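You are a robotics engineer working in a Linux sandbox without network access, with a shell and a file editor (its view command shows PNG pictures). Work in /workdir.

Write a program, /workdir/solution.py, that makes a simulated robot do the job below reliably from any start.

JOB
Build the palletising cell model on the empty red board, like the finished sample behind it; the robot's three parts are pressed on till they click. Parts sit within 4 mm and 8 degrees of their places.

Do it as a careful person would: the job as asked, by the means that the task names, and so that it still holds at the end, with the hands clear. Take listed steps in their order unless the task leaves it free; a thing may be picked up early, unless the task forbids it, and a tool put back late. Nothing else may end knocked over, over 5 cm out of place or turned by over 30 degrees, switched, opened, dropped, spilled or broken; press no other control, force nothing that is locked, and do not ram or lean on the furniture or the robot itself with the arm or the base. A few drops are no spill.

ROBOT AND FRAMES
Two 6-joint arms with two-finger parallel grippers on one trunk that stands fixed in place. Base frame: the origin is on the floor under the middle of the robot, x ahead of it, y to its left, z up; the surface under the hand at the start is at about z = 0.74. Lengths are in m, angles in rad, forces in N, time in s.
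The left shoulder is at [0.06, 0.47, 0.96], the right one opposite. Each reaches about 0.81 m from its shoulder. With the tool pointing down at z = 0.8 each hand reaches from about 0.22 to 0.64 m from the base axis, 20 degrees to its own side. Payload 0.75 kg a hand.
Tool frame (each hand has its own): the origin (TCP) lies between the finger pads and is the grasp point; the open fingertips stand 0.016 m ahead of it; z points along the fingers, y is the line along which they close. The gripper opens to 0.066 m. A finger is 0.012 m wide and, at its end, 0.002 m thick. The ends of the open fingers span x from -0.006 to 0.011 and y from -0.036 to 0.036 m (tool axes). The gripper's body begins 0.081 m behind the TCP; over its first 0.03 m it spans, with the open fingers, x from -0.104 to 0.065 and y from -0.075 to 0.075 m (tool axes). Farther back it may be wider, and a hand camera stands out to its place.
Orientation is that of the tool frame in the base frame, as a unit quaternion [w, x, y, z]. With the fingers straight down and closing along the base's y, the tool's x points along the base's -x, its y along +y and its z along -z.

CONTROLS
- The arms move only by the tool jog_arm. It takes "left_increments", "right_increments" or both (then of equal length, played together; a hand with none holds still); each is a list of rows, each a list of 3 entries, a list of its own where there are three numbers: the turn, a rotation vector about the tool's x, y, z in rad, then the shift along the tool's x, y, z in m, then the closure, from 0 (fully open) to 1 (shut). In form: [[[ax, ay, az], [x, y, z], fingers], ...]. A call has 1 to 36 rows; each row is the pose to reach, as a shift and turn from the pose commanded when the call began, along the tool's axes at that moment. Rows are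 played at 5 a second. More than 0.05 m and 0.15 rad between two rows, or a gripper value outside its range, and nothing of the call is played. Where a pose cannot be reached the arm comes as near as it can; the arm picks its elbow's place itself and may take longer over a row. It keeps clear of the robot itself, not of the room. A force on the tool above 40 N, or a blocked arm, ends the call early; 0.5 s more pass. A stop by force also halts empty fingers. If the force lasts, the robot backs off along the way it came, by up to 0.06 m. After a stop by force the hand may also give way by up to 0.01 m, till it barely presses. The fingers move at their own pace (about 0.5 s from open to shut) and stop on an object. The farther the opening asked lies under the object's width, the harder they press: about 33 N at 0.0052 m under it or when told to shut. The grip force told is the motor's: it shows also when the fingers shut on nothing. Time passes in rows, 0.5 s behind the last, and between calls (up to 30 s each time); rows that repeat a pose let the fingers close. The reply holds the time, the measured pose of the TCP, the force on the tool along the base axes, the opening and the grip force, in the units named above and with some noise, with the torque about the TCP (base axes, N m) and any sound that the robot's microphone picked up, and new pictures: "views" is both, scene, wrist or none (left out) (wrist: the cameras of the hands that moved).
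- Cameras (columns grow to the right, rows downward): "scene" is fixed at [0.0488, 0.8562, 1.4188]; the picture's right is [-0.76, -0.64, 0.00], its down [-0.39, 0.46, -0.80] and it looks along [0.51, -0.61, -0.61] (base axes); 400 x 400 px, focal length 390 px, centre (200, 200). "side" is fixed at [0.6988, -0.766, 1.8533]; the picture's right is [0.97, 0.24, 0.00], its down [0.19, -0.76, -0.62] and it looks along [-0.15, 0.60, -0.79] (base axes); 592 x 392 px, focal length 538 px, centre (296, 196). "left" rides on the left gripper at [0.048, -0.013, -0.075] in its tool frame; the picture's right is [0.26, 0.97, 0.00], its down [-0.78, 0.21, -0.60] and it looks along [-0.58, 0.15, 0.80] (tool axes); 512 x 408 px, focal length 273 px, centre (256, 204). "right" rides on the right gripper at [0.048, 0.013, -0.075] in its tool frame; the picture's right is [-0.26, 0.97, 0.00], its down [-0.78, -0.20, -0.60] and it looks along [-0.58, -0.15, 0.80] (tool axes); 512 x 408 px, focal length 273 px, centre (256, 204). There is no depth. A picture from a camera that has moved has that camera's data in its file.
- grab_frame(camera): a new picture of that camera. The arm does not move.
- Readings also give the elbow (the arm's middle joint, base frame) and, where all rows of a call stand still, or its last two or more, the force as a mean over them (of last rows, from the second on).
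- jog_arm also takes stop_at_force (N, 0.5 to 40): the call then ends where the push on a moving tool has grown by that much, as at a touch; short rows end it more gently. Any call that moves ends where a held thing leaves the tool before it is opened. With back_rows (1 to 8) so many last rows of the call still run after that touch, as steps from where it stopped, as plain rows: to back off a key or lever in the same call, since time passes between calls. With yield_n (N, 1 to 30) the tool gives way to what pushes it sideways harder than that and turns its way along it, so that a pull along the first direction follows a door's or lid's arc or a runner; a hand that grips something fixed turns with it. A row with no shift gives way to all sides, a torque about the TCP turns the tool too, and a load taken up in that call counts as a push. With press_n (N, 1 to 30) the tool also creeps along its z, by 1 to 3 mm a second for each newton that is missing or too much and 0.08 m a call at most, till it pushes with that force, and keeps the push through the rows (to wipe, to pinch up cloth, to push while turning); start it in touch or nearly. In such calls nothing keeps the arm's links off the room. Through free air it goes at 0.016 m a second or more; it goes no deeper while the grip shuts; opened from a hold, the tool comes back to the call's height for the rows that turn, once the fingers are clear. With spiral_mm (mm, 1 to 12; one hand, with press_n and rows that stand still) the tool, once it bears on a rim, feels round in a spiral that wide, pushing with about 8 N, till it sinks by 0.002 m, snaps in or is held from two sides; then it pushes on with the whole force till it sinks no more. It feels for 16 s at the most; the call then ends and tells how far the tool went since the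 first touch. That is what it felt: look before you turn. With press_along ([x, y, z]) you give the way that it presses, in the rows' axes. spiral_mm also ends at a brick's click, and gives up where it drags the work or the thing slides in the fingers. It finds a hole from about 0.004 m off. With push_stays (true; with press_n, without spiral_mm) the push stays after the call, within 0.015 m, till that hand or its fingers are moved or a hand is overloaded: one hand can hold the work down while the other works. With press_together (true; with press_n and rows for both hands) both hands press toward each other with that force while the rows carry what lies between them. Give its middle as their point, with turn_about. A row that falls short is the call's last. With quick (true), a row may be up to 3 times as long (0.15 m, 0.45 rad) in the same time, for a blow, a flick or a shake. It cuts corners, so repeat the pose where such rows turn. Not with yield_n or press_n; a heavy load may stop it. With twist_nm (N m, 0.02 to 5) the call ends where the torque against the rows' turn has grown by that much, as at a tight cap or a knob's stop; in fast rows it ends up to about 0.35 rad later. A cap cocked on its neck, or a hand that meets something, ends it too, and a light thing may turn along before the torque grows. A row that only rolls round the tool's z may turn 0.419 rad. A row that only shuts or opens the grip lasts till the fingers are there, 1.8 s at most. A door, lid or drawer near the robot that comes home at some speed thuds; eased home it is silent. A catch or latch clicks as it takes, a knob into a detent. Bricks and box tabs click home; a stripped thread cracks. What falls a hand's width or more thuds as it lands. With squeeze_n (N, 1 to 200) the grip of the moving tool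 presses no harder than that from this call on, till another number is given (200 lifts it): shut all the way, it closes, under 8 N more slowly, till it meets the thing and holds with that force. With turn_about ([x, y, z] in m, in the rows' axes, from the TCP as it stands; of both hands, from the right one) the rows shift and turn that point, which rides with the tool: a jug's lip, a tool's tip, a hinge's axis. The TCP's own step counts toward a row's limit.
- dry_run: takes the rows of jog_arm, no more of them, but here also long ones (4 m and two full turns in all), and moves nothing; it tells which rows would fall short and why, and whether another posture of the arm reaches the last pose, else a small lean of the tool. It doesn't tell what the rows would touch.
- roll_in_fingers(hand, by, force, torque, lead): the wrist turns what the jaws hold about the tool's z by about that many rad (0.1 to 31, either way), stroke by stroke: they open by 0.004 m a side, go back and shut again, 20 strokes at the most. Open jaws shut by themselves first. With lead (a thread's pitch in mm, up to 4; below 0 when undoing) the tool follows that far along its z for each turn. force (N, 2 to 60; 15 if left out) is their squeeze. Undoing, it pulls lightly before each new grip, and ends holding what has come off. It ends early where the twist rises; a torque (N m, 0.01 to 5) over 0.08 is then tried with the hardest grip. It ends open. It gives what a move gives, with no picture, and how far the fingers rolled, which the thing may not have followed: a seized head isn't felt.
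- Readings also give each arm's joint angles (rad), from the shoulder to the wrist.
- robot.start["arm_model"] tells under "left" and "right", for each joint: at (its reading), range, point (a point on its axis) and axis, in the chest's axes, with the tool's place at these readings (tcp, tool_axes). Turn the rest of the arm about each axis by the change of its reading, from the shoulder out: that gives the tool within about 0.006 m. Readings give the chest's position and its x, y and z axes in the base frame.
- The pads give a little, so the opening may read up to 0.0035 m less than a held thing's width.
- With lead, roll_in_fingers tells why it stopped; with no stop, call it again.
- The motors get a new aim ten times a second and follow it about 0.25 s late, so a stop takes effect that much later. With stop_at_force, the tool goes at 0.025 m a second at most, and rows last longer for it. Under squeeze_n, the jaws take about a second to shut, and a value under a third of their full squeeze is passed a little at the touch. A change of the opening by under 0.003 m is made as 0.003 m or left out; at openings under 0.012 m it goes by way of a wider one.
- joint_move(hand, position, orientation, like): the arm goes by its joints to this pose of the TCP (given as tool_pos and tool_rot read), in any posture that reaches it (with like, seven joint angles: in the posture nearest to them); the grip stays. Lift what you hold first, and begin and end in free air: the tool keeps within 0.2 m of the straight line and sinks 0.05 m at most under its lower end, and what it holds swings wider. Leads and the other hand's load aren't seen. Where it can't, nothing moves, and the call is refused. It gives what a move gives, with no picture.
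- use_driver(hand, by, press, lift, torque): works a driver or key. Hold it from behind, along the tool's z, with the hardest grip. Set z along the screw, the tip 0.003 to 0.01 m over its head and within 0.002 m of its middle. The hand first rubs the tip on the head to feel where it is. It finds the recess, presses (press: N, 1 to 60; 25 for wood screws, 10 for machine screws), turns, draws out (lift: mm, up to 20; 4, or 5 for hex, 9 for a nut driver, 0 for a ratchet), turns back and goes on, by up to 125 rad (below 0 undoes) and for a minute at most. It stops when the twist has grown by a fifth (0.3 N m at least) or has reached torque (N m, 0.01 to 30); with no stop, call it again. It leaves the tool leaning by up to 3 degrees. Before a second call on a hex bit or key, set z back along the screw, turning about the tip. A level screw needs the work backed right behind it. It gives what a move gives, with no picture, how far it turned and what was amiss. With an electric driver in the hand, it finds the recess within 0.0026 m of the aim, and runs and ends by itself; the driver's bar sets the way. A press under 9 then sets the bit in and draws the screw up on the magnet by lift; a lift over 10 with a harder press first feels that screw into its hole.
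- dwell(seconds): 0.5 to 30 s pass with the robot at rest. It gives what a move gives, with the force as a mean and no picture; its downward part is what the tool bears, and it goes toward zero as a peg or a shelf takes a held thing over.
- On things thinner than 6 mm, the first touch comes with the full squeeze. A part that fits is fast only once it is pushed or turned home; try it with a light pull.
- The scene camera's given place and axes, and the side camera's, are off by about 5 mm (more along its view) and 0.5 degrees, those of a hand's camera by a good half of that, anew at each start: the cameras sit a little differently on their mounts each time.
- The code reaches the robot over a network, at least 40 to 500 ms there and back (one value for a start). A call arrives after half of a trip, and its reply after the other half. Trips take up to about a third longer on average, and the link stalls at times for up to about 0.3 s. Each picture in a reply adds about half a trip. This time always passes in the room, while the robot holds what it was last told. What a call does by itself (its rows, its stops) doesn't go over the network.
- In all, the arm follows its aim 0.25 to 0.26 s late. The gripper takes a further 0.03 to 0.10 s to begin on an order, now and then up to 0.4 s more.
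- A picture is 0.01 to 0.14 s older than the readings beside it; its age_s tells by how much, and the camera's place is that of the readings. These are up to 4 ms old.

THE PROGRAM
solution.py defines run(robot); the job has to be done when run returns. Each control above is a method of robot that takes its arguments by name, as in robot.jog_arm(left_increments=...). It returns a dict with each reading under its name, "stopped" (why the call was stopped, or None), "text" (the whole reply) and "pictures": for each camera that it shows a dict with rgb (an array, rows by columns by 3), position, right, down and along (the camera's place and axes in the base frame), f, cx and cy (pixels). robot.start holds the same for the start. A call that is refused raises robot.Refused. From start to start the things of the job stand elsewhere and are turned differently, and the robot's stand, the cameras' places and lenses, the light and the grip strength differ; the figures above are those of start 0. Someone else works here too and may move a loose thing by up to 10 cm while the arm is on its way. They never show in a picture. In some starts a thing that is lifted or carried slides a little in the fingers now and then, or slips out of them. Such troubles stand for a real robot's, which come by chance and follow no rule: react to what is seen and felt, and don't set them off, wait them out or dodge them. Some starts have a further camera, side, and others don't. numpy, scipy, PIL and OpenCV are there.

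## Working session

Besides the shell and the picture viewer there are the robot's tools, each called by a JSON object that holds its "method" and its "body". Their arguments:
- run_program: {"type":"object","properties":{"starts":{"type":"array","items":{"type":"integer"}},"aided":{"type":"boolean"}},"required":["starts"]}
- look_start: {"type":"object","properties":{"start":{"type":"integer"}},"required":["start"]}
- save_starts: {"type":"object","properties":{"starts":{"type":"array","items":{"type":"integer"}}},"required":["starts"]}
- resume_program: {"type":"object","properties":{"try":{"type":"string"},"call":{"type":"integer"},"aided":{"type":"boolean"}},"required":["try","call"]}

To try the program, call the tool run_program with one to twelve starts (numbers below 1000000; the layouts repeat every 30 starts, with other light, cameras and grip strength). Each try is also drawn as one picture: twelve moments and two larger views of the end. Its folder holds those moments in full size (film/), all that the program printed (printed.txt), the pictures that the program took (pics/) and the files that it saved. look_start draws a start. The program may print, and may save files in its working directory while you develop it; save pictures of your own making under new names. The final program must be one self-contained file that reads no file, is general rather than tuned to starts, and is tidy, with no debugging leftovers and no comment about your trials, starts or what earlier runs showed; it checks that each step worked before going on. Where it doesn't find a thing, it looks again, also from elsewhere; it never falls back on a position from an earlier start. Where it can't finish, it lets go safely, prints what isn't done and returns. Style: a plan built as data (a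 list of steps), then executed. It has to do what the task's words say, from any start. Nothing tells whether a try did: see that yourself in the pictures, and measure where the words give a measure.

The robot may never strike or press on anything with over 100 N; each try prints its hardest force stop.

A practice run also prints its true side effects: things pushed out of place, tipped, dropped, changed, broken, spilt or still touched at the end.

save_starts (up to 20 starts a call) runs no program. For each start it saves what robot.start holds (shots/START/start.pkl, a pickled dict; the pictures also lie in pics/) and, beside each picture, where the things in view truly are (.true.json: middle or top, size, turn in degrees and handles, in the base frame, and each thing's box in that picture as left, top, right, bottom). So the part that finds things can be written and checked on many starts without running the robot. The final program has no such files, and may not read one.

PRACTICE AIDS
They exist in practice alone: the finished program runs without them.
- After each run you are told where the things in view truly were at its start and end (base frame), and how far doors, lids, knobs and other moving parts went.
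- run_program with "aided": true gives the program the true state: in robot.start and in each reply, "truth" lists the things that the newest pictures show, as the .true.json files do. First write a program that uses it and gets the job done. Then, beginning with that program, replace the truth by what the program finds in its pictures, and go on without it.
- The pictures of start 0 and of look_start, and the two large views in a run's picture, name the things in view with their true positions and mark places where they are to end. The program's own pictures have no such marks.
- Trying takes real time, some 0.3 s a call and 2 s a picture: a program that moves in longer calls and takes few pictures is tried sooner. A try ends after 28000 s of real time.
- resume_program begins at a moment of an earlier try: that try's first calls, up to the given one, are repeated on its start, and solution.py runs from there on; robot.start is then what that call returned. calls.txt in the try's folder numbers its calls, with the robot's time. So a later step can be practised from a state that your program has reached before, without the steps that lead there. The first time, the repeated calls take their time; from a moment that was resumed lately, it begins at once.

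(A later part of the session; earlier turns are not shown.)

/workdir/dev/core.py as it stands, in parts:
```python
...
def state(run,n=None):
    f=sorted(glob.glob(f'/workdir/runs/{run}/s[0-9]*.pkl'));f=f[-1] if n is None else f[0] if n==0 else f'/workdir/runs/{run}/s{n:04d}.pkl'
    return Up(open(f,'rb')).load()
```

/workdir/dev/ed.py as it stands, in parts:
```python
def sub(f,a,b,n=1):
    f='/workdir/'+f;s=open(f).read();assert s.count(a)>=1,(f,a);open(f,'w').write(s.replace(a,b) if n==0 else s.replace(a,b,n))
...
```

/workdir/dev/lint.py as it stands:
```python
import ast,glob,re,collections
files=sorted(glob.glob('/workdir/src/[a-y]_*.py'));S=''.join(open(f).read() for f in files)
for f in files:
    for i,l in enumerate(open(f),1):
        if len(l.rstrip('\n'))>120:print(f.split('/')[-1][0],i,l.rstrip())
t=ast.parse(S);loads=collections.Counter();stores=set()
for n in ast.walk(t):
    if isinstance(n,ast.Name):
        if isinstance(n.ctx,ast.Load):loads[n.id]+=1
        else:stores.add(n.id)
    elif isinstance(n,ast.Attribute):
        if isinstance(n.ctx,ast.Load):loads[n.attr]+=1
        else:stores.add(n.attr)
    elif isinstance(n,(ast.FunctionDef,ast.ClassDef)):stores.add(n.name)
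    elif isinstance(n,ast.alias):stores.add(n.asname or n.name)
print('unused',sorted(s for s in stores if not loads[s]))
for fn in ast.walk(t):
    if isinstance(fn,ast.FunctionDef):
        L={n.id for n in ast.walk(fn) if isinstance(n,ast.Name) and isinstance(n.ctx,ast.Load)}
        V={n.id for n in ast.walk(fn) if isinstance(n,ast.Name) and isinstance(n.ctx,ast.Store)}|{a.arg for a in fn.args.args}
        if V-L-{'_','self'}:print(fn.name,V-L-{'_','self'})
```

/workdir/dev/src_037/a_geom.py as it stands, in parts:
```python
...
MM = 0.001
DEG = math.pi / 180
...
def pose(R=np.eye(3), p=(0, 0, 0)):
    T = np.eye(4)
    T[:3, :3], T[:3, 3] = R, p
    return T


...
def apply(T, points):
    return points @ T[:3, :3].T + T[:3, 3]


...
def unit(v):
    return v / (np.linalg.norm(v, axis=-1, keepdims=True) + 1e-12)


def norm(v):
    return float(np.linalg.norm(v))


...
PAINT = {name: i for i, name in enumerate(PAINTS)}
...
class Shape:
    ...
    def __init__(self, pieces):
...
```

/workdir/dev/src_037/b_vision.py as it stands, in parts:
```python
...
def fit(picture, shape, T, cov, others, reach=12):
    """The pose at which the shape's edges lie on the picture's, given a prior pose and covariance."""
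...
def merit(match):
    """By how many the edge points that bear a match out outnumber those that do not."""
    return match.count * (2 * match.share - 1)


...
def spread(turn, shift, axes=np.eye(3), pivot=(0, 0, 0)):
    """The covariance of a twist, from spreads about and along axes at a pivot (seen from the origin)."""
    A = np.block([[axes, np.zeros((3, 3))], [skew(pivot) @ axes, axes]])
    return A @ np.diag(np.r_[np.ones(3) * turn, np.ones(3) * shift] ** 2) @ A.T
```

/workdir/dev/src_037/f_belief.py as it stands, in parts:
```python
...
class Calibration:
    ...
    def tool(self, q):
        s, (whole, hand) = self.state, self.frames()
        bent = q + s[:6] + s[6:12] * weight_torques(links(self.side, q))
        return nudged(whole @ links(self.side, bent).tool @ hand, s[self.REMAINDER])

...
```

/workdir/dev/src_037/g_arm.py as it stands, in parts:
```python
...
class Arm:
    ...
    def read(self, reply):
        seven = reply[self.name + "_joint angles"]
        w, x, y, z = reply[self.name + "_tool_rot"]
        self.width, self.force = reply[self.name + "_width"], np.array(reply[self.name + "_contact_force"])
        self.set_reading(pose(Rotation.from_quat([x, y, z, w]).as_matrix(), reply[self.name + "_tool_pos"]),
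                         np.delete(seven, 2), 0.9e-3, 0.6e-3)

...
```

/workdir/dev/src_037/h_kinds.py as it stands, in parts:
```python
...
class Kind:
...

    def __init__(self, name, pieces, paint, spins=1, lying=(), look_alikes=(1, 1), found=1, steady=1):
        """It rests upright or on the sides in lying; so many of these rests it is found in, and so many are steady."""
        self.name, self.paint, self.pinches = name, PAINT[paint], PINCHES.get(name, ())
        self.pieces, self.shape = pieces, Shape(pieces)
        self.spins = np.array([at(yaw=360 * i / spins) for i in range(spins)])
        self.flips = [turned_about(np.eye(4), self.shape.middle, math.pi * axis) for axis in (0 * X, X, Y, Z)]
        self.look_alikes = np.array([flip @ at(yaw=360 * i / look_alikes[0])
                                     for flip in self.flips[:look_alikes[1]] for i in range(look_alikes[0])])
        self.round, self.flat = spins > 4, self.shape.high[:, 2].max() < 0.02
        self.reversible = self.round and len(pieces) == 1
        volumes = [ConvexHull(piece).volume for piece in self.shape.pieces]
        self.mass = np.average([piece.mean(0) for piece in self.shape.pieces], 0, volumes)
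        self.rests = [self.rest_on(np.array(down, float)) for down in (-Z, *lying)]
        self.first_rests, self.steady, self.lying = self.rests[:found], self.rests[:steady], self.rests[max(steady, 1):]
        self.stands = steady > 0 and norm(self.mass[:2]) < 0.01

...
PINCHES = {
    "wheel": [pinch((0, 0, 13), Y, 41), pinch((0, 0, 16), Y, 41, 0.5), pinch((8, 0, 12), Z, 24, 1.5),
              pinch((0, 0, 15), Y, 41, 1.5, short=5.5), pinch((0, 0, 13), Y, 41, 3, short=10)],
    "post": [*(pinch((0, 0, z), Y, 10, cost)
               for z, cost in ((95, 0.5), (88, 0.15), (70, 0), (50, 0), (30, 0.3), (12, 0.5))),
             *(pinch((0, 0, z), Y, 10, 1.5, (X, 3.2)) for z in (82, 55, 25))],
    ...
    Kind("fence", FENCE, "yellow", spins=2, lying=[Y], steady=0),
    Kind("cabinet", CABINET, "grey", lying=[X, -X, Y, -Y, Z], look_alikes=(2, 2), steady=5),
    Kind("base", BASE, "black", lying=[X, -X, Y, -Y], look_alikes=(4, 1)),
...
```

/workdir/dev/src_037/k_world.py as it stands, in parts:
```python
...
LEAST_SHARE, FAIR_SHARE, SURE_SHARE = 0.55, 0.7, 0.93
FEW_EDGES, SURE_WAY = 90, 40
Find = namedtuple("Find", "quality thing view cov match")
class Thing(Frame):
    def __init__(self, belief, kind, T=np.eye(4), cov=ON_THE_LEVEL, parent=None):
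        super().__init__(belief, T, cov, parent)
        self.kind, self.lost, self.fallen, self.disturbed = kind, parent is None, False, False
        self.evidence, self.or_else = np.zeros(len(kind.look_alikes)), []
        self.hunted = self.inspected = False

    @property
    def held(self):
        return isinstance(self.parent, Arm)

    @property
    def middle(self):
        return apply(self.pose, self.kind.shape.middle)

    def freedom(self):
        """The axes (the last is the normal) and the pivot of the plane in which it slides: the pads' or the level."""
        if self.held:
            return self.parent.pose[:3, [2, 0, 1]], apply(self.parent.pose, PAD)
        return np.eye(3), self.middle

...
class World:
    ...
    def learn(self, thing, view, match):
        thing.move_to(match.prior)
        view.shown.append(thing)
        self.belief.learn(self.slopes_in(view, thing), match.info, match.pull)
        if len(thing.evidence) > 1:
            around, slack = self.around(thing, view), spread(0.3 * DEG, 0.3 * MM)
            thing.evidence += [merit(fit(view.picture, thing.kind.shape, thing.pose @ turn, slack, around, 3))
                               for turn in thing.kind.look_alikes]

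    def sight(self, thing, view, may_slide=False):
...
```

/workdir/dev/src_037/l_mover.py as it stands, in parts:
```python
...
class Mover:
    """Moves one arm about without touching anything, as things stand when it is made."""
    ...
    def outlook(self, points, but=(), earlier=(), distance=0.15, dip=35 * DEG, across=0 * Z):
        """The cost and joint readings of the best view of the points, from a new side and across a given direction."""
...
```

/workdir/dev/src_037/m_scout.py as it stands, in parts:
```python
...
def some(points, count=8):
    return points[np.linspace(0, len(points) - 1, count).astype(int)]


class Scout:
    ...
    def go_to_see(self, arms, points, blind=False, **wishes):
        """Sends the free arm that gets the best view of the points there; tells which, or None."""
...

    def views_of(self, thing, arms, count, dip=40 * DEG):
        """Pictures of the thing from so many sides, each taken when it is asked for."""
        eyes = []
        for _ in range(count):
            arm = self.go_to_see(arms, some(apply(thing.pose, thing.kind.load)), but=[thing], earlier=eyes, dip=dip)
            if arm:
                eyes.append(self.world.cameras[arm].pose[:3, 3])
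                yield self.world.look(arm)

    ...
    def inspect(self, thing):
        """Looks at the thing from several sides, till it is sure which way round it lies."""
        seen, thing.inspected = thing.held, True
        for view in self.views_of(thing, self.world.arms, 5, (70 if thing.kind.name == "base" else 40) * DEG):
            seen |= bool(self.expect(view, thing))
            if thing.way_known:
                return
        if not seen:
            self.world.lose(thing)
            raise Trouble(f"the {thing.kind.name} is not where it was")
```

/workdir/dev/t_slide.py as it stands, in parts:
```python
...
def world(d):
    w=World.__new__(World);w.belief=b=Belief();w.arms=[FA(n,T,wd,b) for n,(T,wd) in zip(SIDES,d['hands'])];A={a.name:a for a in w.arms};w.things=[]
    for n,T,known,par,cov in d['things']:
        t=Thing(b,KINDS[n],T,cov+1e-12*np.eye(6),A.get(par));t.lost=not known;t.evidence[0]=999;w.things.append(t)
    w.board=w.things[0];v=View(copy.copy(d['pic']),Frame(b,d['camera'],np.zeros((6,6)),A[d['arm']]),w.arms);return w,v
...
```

```bash
cd /workdir && export OMP_NUM_THREADS=1 && grep -n "def unit" -A4 src/a_geom.py && python - <<'E'
exec(open('/workdir/dev/ed.py').read())
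sub('src/h_kinds.py','''    def __init__(self, name, pieces, paint, spins=1, lying=(), look_alikes=(1, 1), found=1, steady=1):
        """It rests upright or on the sides in lying; so many of these rests it is found in, and so many are steady."""
        self.name, self.paint, self.pinches = name, PAINT[paint], PINCHES.get(name, ())
''','''    def __init__(self, name, pieces, paint, spins=1, lying=(), look_alikes=(1, 1), telling=Z, found=1, steady=1):
        """It rests upright or on the sides in lying; so many of these rests it is found in, and so many are steady.

        It looks much the same in so many turns and flips; these are told apart by looking along the telling axis.
        """
        self.name, self.paint, self.pinches, self.telling = name, PAINT[paint], PINCHES.get(name, ()), telling
''')
sub('src/h_kinds.py','look_alikes=(2, 2), steady=5','look_alikes=(2, 2), telling=Y, steady=5')
sub('src/k_world.py','''        if len(thing.evidence) > 1:
            around, slack = self.around(thing, view), spread(0.3 * DEG, 0.3 * MM)
            thing.evidence += [merit(fit(view.picture, thing.kind.shape, thing.pose @ turn, slack, around, 3))
                               for turn in thing.kind.look_alikes]
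''','''        weight = min((abs(thing.telling @ unit(view.pose[:3, 3] - thing.middle)) - GRAZING) / 0.15, 1)
        if len(thing.evidence) > 1 and weight > 0:
            around, slack = self.around(thing, view), spread(0.3 * DEG, 0.3 * MM)
            thing.evidence += [weight * merit(fit(view.picture, thing.kind.shape, thing.pose @ turn, slack, around, 3))
                               for turn in thing.kind.look_alikes]
''')
sub('src/k_world.py','FEW_EDGES, SURE_WAY = 90, 40','FEW_EDGES, SURE_WAY, GRAZING = 90, 40, 0.35')
sub('src/k_world.py','''    def freedom(self):''','''    @property
    def telling(self):
        return self.pose[:3, :3] @ self.kind.telling

    def freedom(self):''')
sub('src/m_scout.py','''    def views_of(self, thing, arms, count, dip=40 * DEG):
        """Pictures of the thing from so many sides, each taken when it is asked for."""
        eyes = []
        for _ in range(count):
            arm = self.go_to_see(arms, some(apply(thing.pose, thing.kind.load)), but=[thing], earlier=eyes, dip=dip)
''','''    def views_of(self, thing, arms, count, dip=40 * DEG, across=0 * Z):
        """Pictures of the thing from so many sides, each taken when it is asked for."""
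        eyes = []
        for _ in range(count):
            points = some(apply(thing.pose, thing.kind.load))
            arm = self.go_to_see(arms, points, but=[thing], earlier=eyes, dip=dip, across=across)
''')
sub('src/m_scout.py','''        for view in self.views_of(thing, self.world.arms, 5, (70 if thing.kind.name == "base" else 40) * DEG):
''','''        dip = (25 + 45 * abs(thing.telling[2])) * DEG
        for view in self.views_of(thing, self.world.arms, 5, dip, np.cross(thing.telling, Z)):
''')
E
python dev/lint.py; grep -h "inspect cabinet" runs/038*/log.txt | wc -l; grep -h "inspect base" runs/038*/log.txt | wc -l
cat > /tmp/t.py <<'E'
exec(open('/workdir/dev/core.py').read())
# how squarely the inspection views would show the cabinet's door side, over all layouts
for d in sorted(glob.glob('/workdir/runs/03[78]_*')):
    b=state(d.split('/')[-1],0);w=b.world;t=next(t for t in w.things if t.kind.name=='cabinet');eyes=[];out=[]
    for k in range(3):
        pts=some(apply(t.pose,t.kind.load))
        c,q,a=min([(*Mover(w,a).outlook(pts,but=[t],earlier=eyes,dip=25*DEG,across=np.cross(t.telling,Z)),a) for a in w.arms],key=lambda o:o[0])
        e=(a.calibration.tool(q)@w.cameras[a].local)[:3,3];eyes.append(e);out.append(f'{t.telling@unit(e-t.middle):+.2f}/{norm(e-t.middle):.2f}')
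    print(d[-3:],*out,end=' | ')
E
python /tmp/t.py
```

```text
87:def unit(v):
88-    return v / (np.linalg.norm(v, axis=-1, keepdims=True) + 1e-12)
89-
90-
91-def norm(v):
unused ['_', 'run']
4
5
200 -0.81/0.19 +0.33/0.19 -0.79/0.19 | 201 +0.75/0.14 -0.58/0.19 +0.83/0.20 | 202 +0.96/0.15 -0.93/0.15 +0.05/0.19 | 203 -0.67/0.19 +0.66/0.19 +0.66/0.15 | 204 +0.85/0.19 -0.67/0.19 +0.37/0.19 | 205 +0.67/0.19 +0.85/0.15 +0.14/0.19 | 206 -0.83/0.19 +0.76/0.19 -0.13/0.19 | 207 -0.95/0.15 +0.84/0.19 -0.29/0.19 | 208 +0.67/0.19 -0.33/0.19 +0.46/0.19 | 209 -0.91/0.15 +0.67/0.19 -0.51/0.19 | 210 +0.68/0.19 -0.67/0.19 -0.79/0.15 | 211 +0.93/0.15 -0.85/0.19 +0.41/0.19 | 212 +0.95/0.15 -0.66/0.19 +0.29/0.19 | 213 +0.84/0.19 -0.28/0.19 +0.58/0.19 | 214 -0.96/0.15 +0.87/0.15 -0.26/0.19 | 215 +0.67/0.19 +0.70/0.19 +0.59/0.19 | 216 +0.83/0.19 -0.75/0.25 +0.13/0.19 | 217 +0.84/0.19 -0.83/0.19 +0.03/0.19 | 218 -0.67/0.19 +0.67/0.19 -0.92/0.15 | 219 +0.67/0.19 -0.67/0.19 +0.94/0.15 | 220 -0.95/0.15 +0.67/0.19 -0.39/0.19 | 
```

```bash
cd /workdir && python dev/lint.py; ls src; wc -l src/*.py; cat dev/mk.sh
```

```text
unused ['_', 'run']
a_geom.py
b_vision.py
c_search.py
d_models.py
e_kinematics.py
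f_belief.py
g_arm.py
h_kinds.py
i_room.py
j_routes.py
k_world.py
l_fallen.py
l_mover.py
m_scout.py
n_hands.py
o_builder.py
p_run.py
   263 src/a_geom.py
   182 src/b_vision.py
   138 src/c_search.py
    93 src/d_models.py
   113 src/e_kinematics.py
   169 src/f_belief.py
   189 src/g_arm.py
   169 src/h_kinds.py
   147 src/i_room.py
   227 src/j_routes.py
   299 src/k_world.py
    79 src/l_fallen.py
   151 src/l_mover.py
   159 src/m_scout.py
   311 src/n_hands.py
   248 src/o_builder.py
    11 src/p_run.py
  2948 total
#!/bin/sh
cd /workdir; cat src/[a-y]_*.py dev/lab.py ${1:+dev/$1.py} > solution.py; python -m py_compile solution.py
```

```bash
cd /workdir && cat src/[a-y]_*.py > solution.py && python -m py_compile solution.py && cp solution.py dev/final_039.py && rm -rf dev/src_039 && cp -r src dev/src_039; grep -n -i -E "open\(|pickle|debug|trial|TODO|layout|truth|earlier run|start [0-9]" solution.py; grep -n "print(" solution.py; wc solution.py
```

```text
2026:                trials = poses.copy()
2027:                trials[:, :3, :3] = Rotation.from_rotvec(0.5 * size * turns).as_matrix() @ poses[:, :3, :3]
2028:                trials[:, :3, 3] += 0.015 * size * shifts + (poses - trials)[:, :3, :3] @ middle
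2029:                rated = self.rate(trials)
2030:                poses, scores = np.where((rated > scores)[:, None, None], trials, poses), np.maximum(rated, scores)
2861:                print(f"{step.name}: it does not sit right any more")
2904:                print(f"{step.name}: {trouble}")
2945:        print(trouble)
2948:    print("Not done: " + ", ".join(missing) if missing else "The model is built.")
  2948  18199 151637 solution.py
```

{"method": "run_program", "body": {"starts": [221,222,223,224,225,226,227,228,229,230,231]}}

```text
start 221: the program ran to its end; ended at 3097 s after 1129 calls; force stops 0; side effects: model fence on the floor; picture: runs/039_start221/film.png
truly, at the start (base frame, m): model board middle [0.441, 0.042, 0.755], turned 164.0 degrees; magazine post middle [0.618, 0.393, 0.798], turned -94.0 degrees; model fence middle [0.568, -0.182, 0.789], turned 2.0 degrees; magazine post middle [0.614, 0.345, 0.798], turned -94.0 degrees; model fence middle [0.57, -0.232, 0.789], turned 2.0 degrees; magazine post middle [0.611, 0.297, 0.798], turned -94.0 degrees; model fence middle [0.573, -0.282, 0.789], turned 2.0 degrees; model beacon middle [0.607, 0.249, 0.798], turned -94.0 degrees; model pallet middle [0.395, -0.183, 0.748], turned -64.0 degrees; model cabinet middle [0.293, 0.272, 0.783], turned -147.0 degrees; model wheel middle [0.399, 0.469, 0.752], turned 4.0 degrees; model wheel middle [0.39, 0.539, 0.752], turned 169.0 degrees; model wheel middle [0.732, 0.424, 0.752], turned -4.0 degrees; model wheel middle [0.575, 0.492, 0.752], turned 79.0 degrees; model wheel middle [0.503, 0.343, 0.752], turned -26.0 degrees; robot base middle [0.298, -0.24, 0.763], turned 178.0 degrees
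truly, at the end (base frame, m): model board middle [0.441, 0.042, 0.755], turned 164.0 degrees; magazine post middle [0.545, 0.073, 0.806], turned 178.0 degrees; model fence middle [0.255, -0.075, 0.029], turned -17.0 degrees; magazine post middle [0.59, 0.06, 0.806], turned 179.0 degrees; model fence middle [0.36, -0.031, 0.797], turned -16.0 degrees; magazine post middle [0.556, 0.027, 0.806], turned 135.0 degrees; model fence middle [0.454, -0.057, 0.797], turned -16.0 degrees; model beacon middle [0.283, -0.007, 0.806], turned -30.0 degrees; model pallet middle [0.356, 0.102, 0.764], turned 164.0 degrees; model cabinet middle [0.544, -0.063, 0.799], turned 163.0 degrees; model wheel middle [0.564, 0.054, 0.806], turned 126.0 degrees; model wheel middle [0.563, 0.053, 0.782], turned -31.0 degrees; model wheel middle [0.362, 0.125, 0.784], turned 99.0 degrees; model wheel middle [0.349, 0.079, 0.784], turned 13.0 degrees; model wheel middle [0.564, 0.053, 0.83], turned 170.0 degrees; robot base middle [0.462, 0.072, 0.78], turned 164.0 degrees
fence 3: the fence does not lie in the fingers as it seemed to
fence 3: there is nothing between the fingers
Not done: fence 3

start 222: the program ran to its end; ended at 1916 s after 820 calls; force stops 0; side effects: none; picture: runs/039_start222/film.png
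truly, at the start (base frame, m): model board middle [0.438, -0.015, 0.755], turned -85.0 degrees; magazine post middle [0.574, 0.35, 0.798], turned -88.0 degrees; model fence middle [0.584, -0.245, 0.789], turned 9.0 degrees; magazine post middle [0.575, 0.302, 0.798], turned -88.0 degrees; model fence middle [0.592, -0.295, 0.789], turned 9.0 degrees; magazine post middle [0.576, 0.254, 0.798], turned -88.0 degrees; model fence middle [0.6, -0.344, 0.789], turned 9.0 degrees; model beacon middle [0.578, 0.206, 0.798], turned -88.0 degrees; model pallet middle [0.441, -0.257, 0.748], turned -99.0 degrees; model cabinet middle [0.3, 0.217, 0.783], turned 112.0 degrees; model wheel middle [0.68, 0.303, 0.752], turned -72.0 degrees; model wheel middle [0.367, 0.31, 0.752], turned -135.0 degrees; model wheel middle [0.576, 0.465, 0.752], turned -28.0 degrees; model wheel middle [0.44, 0.215, 0.752], turned -108.0 degrees; model wheel middle [0.453, 0.431, 0.752], turned 10.0 degrees; robot base middle [0.401, -0.341, 0.763], turned -37.0 degrees
truly, at the end (base frame, m): model board middle [0.438, -0.015, 0.755], turned -85.0 degrees; magazine post middle [0.373, 0.071, 0.806], turned -145.0 degrees; model fence middle [0.527, 0.033, 0.797], turned 95.0 degrees; magazine post middle [0.411, 0.098, 0.806], turned -131.0 degrees; model fence middle [0.535, -0.065, 0.797], turned 95.0 degrees; magazine post middle [0.369, 0.118, 0.806], turned -130.0 degrees; model fence middle [0.473, -0.167, 0.797], turned 5.0 degrees; model beacon middle [0.54, -0.145, 0.806], turned -129.0 degrees; model pallet middle [0.412, -0.116, 0.764], turned 95.0 degrees; model cabinet middle [0.499, 0.119, 0.799], turned -85.0 degrees; model wheel middle [0.388, -0.118, 0.784], turned -39.0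 degrees; model wheel middle [0.436, -0.113, 0.784], turned 8.0 degrees; model wheel middle [0.385, 0.095, 0.83], turned -80.0 degrees; model wheel middle [0.383, 0.095, 0.782], turned -122.0 degrees; model wheel middle [0.384, 0.097, 0.806], turned -36.0 degrees; robot base middle [0.403, -0.006, 0.78], turned -85.0 degrees
cabinet: the cabinet does not lie as it seemed to
The model is built.

start 223: the program ran to its end; ended at 2211 s after 935 calls; force stops 0; side effects: none; picture: runs/039_start223/film.png
truly, at the start (base frame, m): model board middle [0.448, -0.036, 0.755], turned -178.0 degrees; magazine post middle [0.549, 0.323, 0.798], turned -94.0 degrees; model fence middle [0.512, -0.247, 0.789], turned 13.0 degrees; magazine post middle [0.546, 0.275, 0.798], turned -94.0 degrees; model fence middle [0.523, -0.296, 0.789], turned 13.0 degrees; magazine post middle [0.543, 0.227, 0.798], turned -94.0 degrees; model fence middle [0.534, -0.344, 0.789], turned 13.0 degrees; model beacon middle [0.54, 0.18, 0.798], turned -94.0 degrees; model pallet middle [0.324, -0.232, 0.748], turned 40.0 degrees; model cabinet middle [0.702, 0.272, 0.783], turned -83.0 degrees; model wheel middle [0.312, 0.236, 0.752], turned 66.0 degrees; model wheel middle [0.42, 0.275, 0.752], turned -55.0 degrees; model wheel middle [0.457, 0.446, 0.752], turned -130.0 degrees; model wheel middle [0.639, 0.169, 0.752], turned 149.0 degrees; model wheel middle [0.355, 0.147, 0.752], turned 64.0 degrees; robot base middle [0.535, -0.538, 0.763], turned -56.0 degrees
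truly, at the end (base frame, m): model board middle [0.448, -0.036, 0.755], turned -178.0 degrees; magazine post middle [0.585, 0.027, 0.806], turned 1.0 degrees; model fence middle [0.294, -0.062, 0.797], turned 92.0 degrees; magazine post middle [0.538, 0.025, 0.806], turned 134.0 degrees; model fence middle [0.393, -0.129, 0.797], turned 2.0 degrees; magazine post middle [0.562, -0.015, 0.806], turned 152.0 degrees; model fence middle [0.49, -0.126, 0.797], turned 2.0 degrees; model beacon middle [0.312, -0.13, 0.806], turned -179.0 degrees; model pallet middle [0.349, -0.003, 0.764], turned 2.0 degrees; model cabinet middle [0.578, -0.104, 0.799], turned -178.0 degrees; model wheel middle [0.562, 0.013, 0.806], turned -148.0 degrees; model wheel middle [0.562, 0.014, 0.83], turned -168.0 degrees; model wheel middle [0.562, 0.013, 0.782], turned -7.0 degrees; model wheel middle [0.349, 0.02, 0.784], turned 24.0 degrees; model wheel middle [0.35, -0.028, 0.784], turned -96.0 degrees; robot base middle [0.459, 0.0, 0.78], turned -178.0 degrees
magazine wheel 3: the wheel does not lie as it seemed to
cabinet: the cabinet does not lie as it seemed to
The model is built.

start 224: the program ran to its end; ended at 1996 s after 946 calls; force stops 1, the hardest at 40 N; side effects: none; picture: runs/039_start224/film.png
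truly, at the start (base frame, m): model board middle [0.573, 0.085, 0.755], turned -91.0 degrees; magazine post middle [0.632, 0.471, 0.798], turned -92.0 degrees; model fence middle [0.689, -0.188, 0.789], turned -16.0 degrees; magazine post middle [0.63, 0.423, 0.798], turned -92.0 degrees; model fence middle [0.676, -0.236, 0.789], turned -16.0 degrees; magazine post middle [0.629, 0.375, 0.798], turned -92.0 degrees; model fence middle [0.662, -0.284, 0.789], turned -16.0 degrees; model beacon middle [0.627, 0.327, 0.798], turned -92.0 degrees; model pallet middle [0.527, -0.157, 0.748], turned -92.0 degrees; model cabinet middle [0.403, 0.326, 0.783], turned -52.0 degrees; model wheel middle [0.38, 0.446, 0.752], turned 118.0 degrees; model wheel middle [0.715, 0.318, 0.752], turned -175.0 degrees; model wheel middle [0.381, 0.253, 0.752], turned 92.0 degrees; model wheel middle [0.618, 0.595, 0.752], turned 98.0 degrees; model wheel middle [0.49, 0.552, 0.752], turned 170.0 degrees; robot base middle [0.502, -0.243, 0.763], turned 91.0 degrees
truly, at the end (base frame, m): model board middle [0.573, 0.085, 0.755], turned -91.0 degrees; magazine post middle [0.517, 0.224, 0.806], turned -122.0 degrees; model fence middle [0.665, 0.123, 0.797], turned -91.0 degrees; magazine post middle [0.516, 0.177, 0.806], turned -45.0 degrees; model fence middle [0.664, 0.026, 0.797], turned 89.0 degrees; magazine post middle [0.557, 0.2, 0.806], turned -120.0 degrees; model fence middle [0.593, -0.07, 0.797], turned -1.0 degrees; model beacon middle [0.661, -0.054, 0.806], turned -120.0 degrees; model pallet middle [0.537, -0.013, 0.764], turned -91.0 degrees; model cabinet middle [0.647, 0.212, 0.799], turned -91.0 degrees; model wheel middle [0.53, 0.2, 0.83], turned 48.0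 degrees; model wheel middle [0.512, -0.013, 0.784], turned 162.0 degrees; model wheel middle [0.529, 0.201, 0.806], turned -174.0 degrees; model wheel middle [0.56, -0.014, 0.784], turned -24.0 degrees; model wheel middle [0.529, 0.2, 0.782], turned 121.0 degrees; robot base middle [0.538, 0.097, 0.78], turned -91.0 degrees
The model is built.

start 225: the program ran to its end; ended at 2027 s after 819 calls; force stops 0; side effects: none; picture: runs/039_start225/film.png
truly, at the start (base frame, m): model board middle [0.456, 0.029, 0.755], turned -90.0 degrees; magazine post middle [0.541, 0.427, 0.798], turned -88.0 degrees; model fence middle [0.656, -0.237, 0.789], turned -8.0 degrees; magazine post middle [0.543, 0.379, 0.798], turned -88.0 degrees; model fence middle [0.649, -0.286, 0.789], turned -8.0 degrees; magazine post middle [0.545, 0.331, 0.798], turned -88.0 degrees; model fence middle [0.642, -0.336, 0.789], turned -8.0 degrees; model beacon middle [0.547, 0.283, 0.798], turned -88.0 degrees; model pallet middle [0.495, -0.26, 0.748], turned -91.0 degrees; model cabinet middle [0.447, 0.473, 0.783], turned -105.0 degrees; model wheel middle [0.424, 0.314, 0.752], turned -70.0 degrees; model wheel middle [0.359, 0.439, 0.752], turned 75.0 degrees; model wheel middle [0.621, 0.144, 0.752], turned 152.0 degrees; model wheel middle [0.304, 0.295, 0.752], turned 113.0 degrees; model wheel middle [0.611, 0.38, 0.752], turned -81.0 degrees; robot base middle [0.547, -0.461, 0.763], turned 46.0 degrees
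truly, at the end (base frame, m): model board middle [0.456, 0.029, 0.755], turned -90.0 degrees; magazine post middle [0.397, 0.168, 0.806], turned -121.0 degrees; model fence middle [0.548, 0.069, 0.797], turned 90.0 degrees; magazine post middle [0.438, 0.144, 0.806], turned 104.0 degrees; model fence middle [0.547, -0.029, 0.797], turned 90.0 degrees; magazine post middle [0.397, 0.121, 0.806], turned -105.0 degrees; model fence middle [0.477, -0.125, 0.797], turned 0.0 degrees; model beacon middle [0.545, -0.109, 0.806], turned -14.0 degrees; model pallet middle [0.42, -0.069, 0.764], turned 90.0 degrees; model cabinet middle [0.528, 0.157, 0.799], turned -90.0 degrees; model wheel middle [0.41, 0.143, 0.806], turned -62.0 degrees; model wheel middle [0.395, -0.069, 0.784], turned -34.0 degrees; model wheel middle [0.411, 0.144, 0.782], turned -62.0 degrees; model wheel middle [0.412, 0.144, 0.83], turned 107.0 degrees; model wheel middle [0.443, -0.069, 0.784], turned -68.0 degrees; robot base middle [0.421, 0.041, 0.78], turned -90.0 degrees
The model is built.

start 226: the program ran to its end; ended at 2034 s after 829 calls; force stops 0; side effects: none; picture: runs/039_start226/film.png
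truly, at the start (base frame, m): model board middle [0.476, 0.072, 0.755], turned -168.0 degrees; magazine post middle [0.609, 0.493, 0.798], turned -89.0 degrees; model fence middle [0.659, -0.164, 0.789], turned 1.0 degrees; magazine post middle [0.61, 0.445, 0.798], turned -89.0 degrees; model fence middle [0.66, -0.214, 0.789], turned 1.0 degrees; magazine post middle [0.611, 0.397, 0.798], turned -89.0 degrees; model fence middle [0.661, -0.264, 0.789], turned 1.0 degrees; model beacon middle [0.612, 0.349, 0.798], turned -89.0 degrees; model pallet middle [0.468, -0.162, 0.748], turned -112.0 degrees; model cabinet middle [0.384, 0.292, 0.783], turned -167.0 degrees; model wheel middle [0.355, 0.359, 0.752], turned 27.0 degrees; model wheel middle [0.406, 0.575, 0.752], turned 47.0 degrees; model wheel middle [0.655, 0.285, 0.752], turned -1.0 degrees; model wheel middle [0.748, 0.413, 0.752], turned -128.0 degrees; model wheel middle [0.468, 0.351, 0.752], turned -37.0 degrees; robot base middle [0.544, -0.256, 0.763], turned 73.0 degrees
truly, at the end (base frame, m): model board middle [0.476, 0.072, 0.755], turned -168.0 degrees; magazine post middle [0.599, 0.157, 0.806], turned 26.0 degrees; model fence middle [0.329, 0.019, 0.797], turned 102.0 degrees; magazine post middle [0.553, 0.148, 0.806], turned -47.0 degrees; model fence middle [0.533, -0.01, 0.797], turned 12.0 degrees; magazine post middle [0.585, 0.113, 0.806], turned -49.0 degrees; model fence middle [0.437, -0.03, 0.797], turned 12.0 degrees; model beacon middle [0.359, -0.044, 0.806], turned -78.0 degrees; model pallet middle [0.372, 0.086, 0.764], turned 12.0 degrees; model cabinet middle [0.615, 0.027, 0.799], turned -168.0 degrees; model wheel middle [0.579, 0.139, 0.806], turned 161.0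 degrees; model wheel middle [0.578, 0.139, 0.782], turned 156.0 degrees; model wheel middle [0.368, 0.11, 0.784], turned -169.0 degrees; model wheel middle [0.377, 0.063, 0.784], turned 72.0 degrees; model wheel middle [0.578, 0.139, 0.83], turned 123.0 degrees; robot base middle [0.48, 0.109, 0.78], turned -168.0 degrees
The model is built.

start 227: the program ran to its end; ended at 1832 s after 805 calls; force stops 0; side effects: none; picture: runs/039_start227/film.png
truly, at the start (base frame, m): model board middle [0.453, 0.04, 0.755], turned -90.0 degrees; magazine post middle [0.691, 0.42, 0.798], turned -114.0 degrees; model fence middle [0.537, -0.184, 0.789], turned -4.0 degrees; magazine post middle [0.672, 0.376, 0.798], turned -114.0 degrees; model fence middle [0.534, -0.234, 0.789], turned -4.0 degrees; magazine post middle [0.653, 0.332, 0.798], turned -114.0 degrees; model fence middle [0.53, -0.283, 0.789], turned -4.0 degrees; model beacon middle [0.633, 0.288, 0.798], turned -114.0 degrees; model pallet middle [0.406, -0.241, 0.748], turned 90.0 degrees; model cabinet middle [0.606, 0.126, 0.783], turned -83.0 degrees; model wheel middle [0.287, 0.244, 0.752], turned 177.0 degrees; model wheel middle [0.531, 0.295, 0.752], turned 40.0 degrees; model wheel middle [0.282, 0.106, 0.752], turned 127.0 degrees; model wheel middle [0.294, 0.377, 0.752], turned 76.0 degrees; model wheel middle [0.428, 0.494, 0.752], turned -87.0 degrees; robot base middle [0.432, -0.425, 0.763], turned -62.0 degrees
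truly, at the end (base frame, m): model board middle [0.453, 0.04, 0.755], turned -90.0 degrees; magazine post middle [0.395, 0.178, 0.806], turned 74.0 degrees; model fence middle [0.545, 0.08, 0.797], turned 90.0 degrees; magazine post middle [0.435, 0.155, 0.806], turned 76.0 degrees; model fence middle [0.545, -0.018, 0.797], turned 90.0 degrees; magazine post middle [0.394, 0.132, 0.806], turned 58.0 degrees; model fence middle [0.474, -0.114, 0.797], turned 0.0 degrees; model beacon middle [0.543, -0.098, 0.806], turned -91.0 degrees; model pallet middle [0.418, -0.058, 0.764], turned 90.0 degrees; model cabinet middle [0.525, 0.168, 0.799], turned -90.0 degrees; model wheel middle [0.394, -0.058, 0.784], turned -41.0 degrees; model wheel middle [0.409, 0.155, 0.83], turned 32.0 degrees; model wheel middle [0.408, 0.155, 0.806], turned 143.0 degrees; model wheel middle [0.442, -0.058, 0.784], turned -127.0 degrees; model wheel middle [0.408, 0.155, 0.782], turned -147.0 degrees; robot base middle [0.418, 0.052, 0.78], turned -90.0 degrees
The model is built.

start 228: the program ran to its end; ended at 1931 s after 864 calls; force stops 0; side effects: none; picture: runs/039_start228/film.png
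truly, at the start (base frame, m): model board middle [0.523, 0.185, 0.755], turned -86.0 degrees; magazine post middle [0.658, 0.59, 0.798], turned -58.0 degrees; model fence middle [0.59, -0.07, 0.789], turned -3.0 degrees; magazine post middle [0.683, 0.549, 0.798], turned -58.0 degrees; model fence middle [0.588, -0.12, 0.789], turned -3.0 degrees; magazine post middle [0.708, 0.508, 0.798], turned -58.0 degrees; model fence middle [0.585, -0.17, 0.789], turned -3.0 degrees; model beacon middle [0.733, 0.467, 0.798], turned -58.0 degrees; model pallet middle [0.452, -0.046, 0.748], turned -94.0 degrees; model cabinet middle [0.554, 0.416, 0.783], turned 146.0 degrees; model wheel middle [0.36, 0.614, 0.752], turned -126.0 degrees; model wheel middle [0.4, 0.441, 0.752], turned 45.0 degrees; model wheel middle [0.339, 0.129, 0.752], turned -172.0 degrees; model wheel middle [0.431, 0.552, 0.752], turned 160.0 degrees; model wheel middle [0.341, 0.31, 0.752], turned 121.0 degrees; robot base middle [0.477, -0.275, 0.763], turned 89.0 degrees
truly, at the end (base frame, m): model board middle [0.523, 0.185, 0.755], turned -86.0 degrees; magazine post middle [0.457, 0.272, 0.806], turned 140.0 degrees; model fence middle [0.612, 0.231, 0.797], turned 94.0 degrees; magazine post middle [0.496, 0.298, 0.806], turned 140.0 degrees; model fence middle [0.619, 0.134, 0.797], turned 94.0 degrees; magazine post middle [0.454, 0.318, 0.806], turned 124.0 degrees; model fence middle [0.556, 0.033, 0.797], turned 4.0 degrees; model beacon middle [0.623, 0.054, 0.806], turned -56.0 degrees; model pallet middle [0.495, 0.084, 0.764], turned -86.0 degrees; model cabinet middle [0.585, 0.318, 0.799], turned -86.0 degrees; model wheel middle [0.519, 0.087, 0.784], turned -54.0 degrees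; model wheel middle [0.468, 0.295, 0.83], turned -1.0 degrees; model wheel middle [0.469, 0.297, 0.782], turned -144.0 degrees; model wheel middle [0.469, 0.296, 0.806], turned 118.0 degrees; model wheel middle [0.471, 0.083, 0.784], turned 152.0 degrees; robot base middle [0.487, 0.194, 0.78], turned -86.0 degrees
The model is built.

start 229: the program ran to its end; ended at 2119 s after 850 calls; force stops 0; side effects: none; picture: runs/039_start229/film.png
truly, at the start (base frame, m): model board middle [0.493, 0.093, 0.755], turned -89.0 degrees; magazine post middle [0.682, 0.509, 0.798], turned -106.0 degrees; model fence middle [0.637, -0.135, 0.789], turned -7.0 degrees; magazine post middle [0.669, 0.463, 0.798], turned -106.0 degrees; model fence middle [0.631, -0.185, 0.789], turned -7.0 degrees; magazine post middle [0.656, 0.417, 0.798], turned -106.0 degrees; model fence middle [0.625, -0.235, 0.789], turned -7.0 degrees; model beacon middle [0.643, 0.371, 0.798], turned -106.0 degrees; model pallet middle [0.477, -0.127, 0.748], turned -85.0 degrees; model cabinet middle [0.304, 0.166, 0.783], turned 102.0 degrees; model wheel middle [0.498, 0.405, 0.752], turned -147.0 degrees; model wheel middle [0.575, 0.314, 0.752], turned -87.0 degrees; model wheel middle [0.654, 0.223, 0.752], turned -7.0 degrees; model wheel middle [0.368, 0.334, 0.752], turned -10.0 degrees; model wheel middle [0.42, 0.403, 0.752], turned 39.0 degrees; robot base middle [0.526, -0.227, 0.763], turned -104.0 degrees
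truly, at the end (base frame, m): model board middle [0.493, 0.093, 0.755], turned -89.0 degrees; magazine post middle [0.473, 0.208, 0.806], turned 94.0 degrees; model fence middle [0.584, 0.135, 0.797], turned 91.0 degrees; magazine post middle [0.432, 0.231, 0.806], turned 46.0 degrees; model fence middle [0.586, 0.037, 0.797], turned 91.0 degrees; magazine post middle [0.432, 0.184, 0.806], turned 76.0 degrees; model fence middle [0.517, -0.06, 0.797], turned 1.0 degrees; model beacon middle [0.585, -0.043, 0.806], turned -60.0 degrees; model pallet middle [0.459, -0.005, 0.764], turned -89.0 degrees; model cabinet middle [0.562, 0.222, 0.799], turned -89.0 degrees; model wheel middle [0.485, -0.005, 0.784], turned -18.0 degrees; model wheel middle [0.446, 0.208, 0.806], turned -131.0 degrees; model wheel middle [0.445, 0.207, 0.782], turned 145.0 degrees; model wheel middle [0.435, -0.005, 0.784], turned 115.0 degrees; model wheel middle [0.445, 0.208, 0.83], turned 5.0 degrees; robot base middle [0.457, 0.105, 0.78], turned -89.0 degrees
pallet wheel 1: the wheel does not lie as it seemed to
cabinet: the cabinet does not lie as it seemed to
The model is built.

start 230: the program ran to its end; ended at 2547 s after 1100 calls; force stops 0; side effects: none; picture: runs/039_start230/film.png
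truly, at the start (base frame, m): model board middle [0.464, -0.058, 0.755], turned 79.0 degrees; magazine post middle [0.555, 0.352, 0.798], turned -85.0 degrees; model fence middle [0.575, -0.292, 0.789], turned 2.0 degrees; magazine post middle [0.559, 0.304, 0.798], turned -85.0 degrees; model fence middle [0.576, -0.342, 0.789], turned 2.0 degrees; magazine post middle [0.564, 0.257, 0.798], turned -85.0 degrees; model fence middle [0.578, -0.392, 0.789], turned 2.0 degrees; model beacon middle [0.568, 0.209, 0.798], turned -85.0 degrees; model pallet middle [0.415, -0.326, 0.748], turned -56.0 degrees; model cabinet middle [0.641, 0.244, 0.783], turned -168.0 degrees; model wheel middle [0.461, 0.205, 0.752], turned 74.0 degrees; model wheel middle [0.291, 0.266, 0.752], turned 170.0 degrees; model wheel middle [0.669, 0.335, 0.752], turned -136.0 degrees; model wheel middle [0.472, 0.332, 0.752], turned -13.0 degrees; model wheel middle [0.461, 0.41, 0.752], turned -44.0 degrees; robot base middle [0.43, -0.481, 0.763], turned -36.0 degrees
truly, at the end (base frame, m): model board middle [0.464, -0.058, 0.755], turned 79.0 degrees; magazine post middle [0.504, -0.159, 0.806], turned -61.0 degrees; model fence middle [0.472, 0.097, 0.797], turned 169.0 degrees; magazine post middle [0.495, -0.205, 0.806], turned 82.0 degrees; model fence middle [0.385, 0.016, 0.797], turned 79.0 degrees; magazine post middle [0.46, -0.174, 0.806], turned -54.0 degrees; model fence middle [0.366, -0.079, 0.797], turned 79.0 degrees; model beacon middle [0.403, 0.095, 0.806], turned 3.0 degrees; model pallet middle [0.517, 0.031, 0.764], turned 79.0 degrees; model cabinet middle [0.369, -0.17, 0.799], turned 79.0 degrees; model wheel middle [0.486, -0.18, 0.782], turned 77.0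 degrees; model wheel middle [0.486, -0.18, 0.83], turned 178.0 degrees; model wheel middle [0.541, 0.027, 0.784], turned -115.0 degrees; model wheel middle [0.493, 0.036, 0.784], turned 156.0 degrees; model wheel middle [0.486, -0.18, 0.806], turned 148.0 degrees; robot base middle [0.496, -0.077, 0.78], turned 79.0 degrees
The model is built.

start 231: the program ran to its end; ended at 1784 s after 855 calls; force stops 0; side effects: none; picture: runs/039_start231/film.png
truly, at the start (base frame, m): model board middle [0.458, 0.064, 0.755], turned -92.0 degrees; magazine post middle [0.584, 0.461, 0.798], turned -93.0 degrees; model fence middle [0.605, -0.176, 0.789], turned -8.0 degrees; magazine post middle [0.582, 0.413, 0.798], turned -93.0 degrees; model fence middle [0.599, -0.225, 0.789], turned -8.0 degrees; magazine post middle [0.579, 0.365, 0.798], turned -93.0 degrees; model fence middle [0.592, -0.275, 0.789], turned -8.0 degrees; model beacon middle [0.577, 0.317, 0.798], turned -93.0 degrees; model pallet middle [0.44, -0.169, 0.748], turned -76.0 degrees; model cabinet middle [0.628, 0.101, 0.783], turned 139.0 degrees; model wheel middle [0.288, 0.24, 0.752], turned -152.0 degrees; model wheel middle [0.625, 0.214, 0.752], turned -14.0 degrees; model wheel middle [0.447, 0.329, 0.752], turned 17.0 degrees; model wheel middle [0.456, 0.476, 0.752], turned 161.0 degrees; model wheel middle [0.376, 0.322, 0.752], turned 38.0 degrees; robot base middle [0.711, -0.344, 0.763], turned 23.0 degrees
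truly, at the end (base frame, m): model board middle [0.458, 0.063, 0.755], turned -92.0 degrees; magazine post middle [0.402, 0.157, 0.806], turned -61.0 degrees; model fence middle [0.551, 0.1, 0.797], turned 88.0 degrees; magazine post middle [0.444, 0.179, 0.806], turned 90.0 degrees; model fence middle [0.548, 0.003, 0.797], turned 88.0 degrees; magazine post middle [0.404, 0.204, 0.806], turned -124.0 degrees; model fence middle [0.476, -0.091, 0.797], turned -2.0 degrees; model beacon middle [0.544, -0.077, 0.806], turned -71.0 degrees; model pallet middle [0.42, -0.034, 0.764], turned 88.0 degrees; model cabinet middle [0.534, 0.19, 0.799], turned -92.0 degrees; model wheel middle [0.417, 0.18, 0.806], turned -143.0 degrees; model wheel middle [0.416, 0.18, 0.782], turned 171.0 degrees; model wheel middle [0.397, -0.033, 0.784], turned -157.0 degrees; model wheel middle [0.445, -0.035, 0.784], turned -58.0 degrees; model wheel middle [0.417, 0.181, 0.83], turned 28.0 degrees; robot base middle [0.423, 0.077, 0.78], turned -92.0 degrees
The model is built.
```

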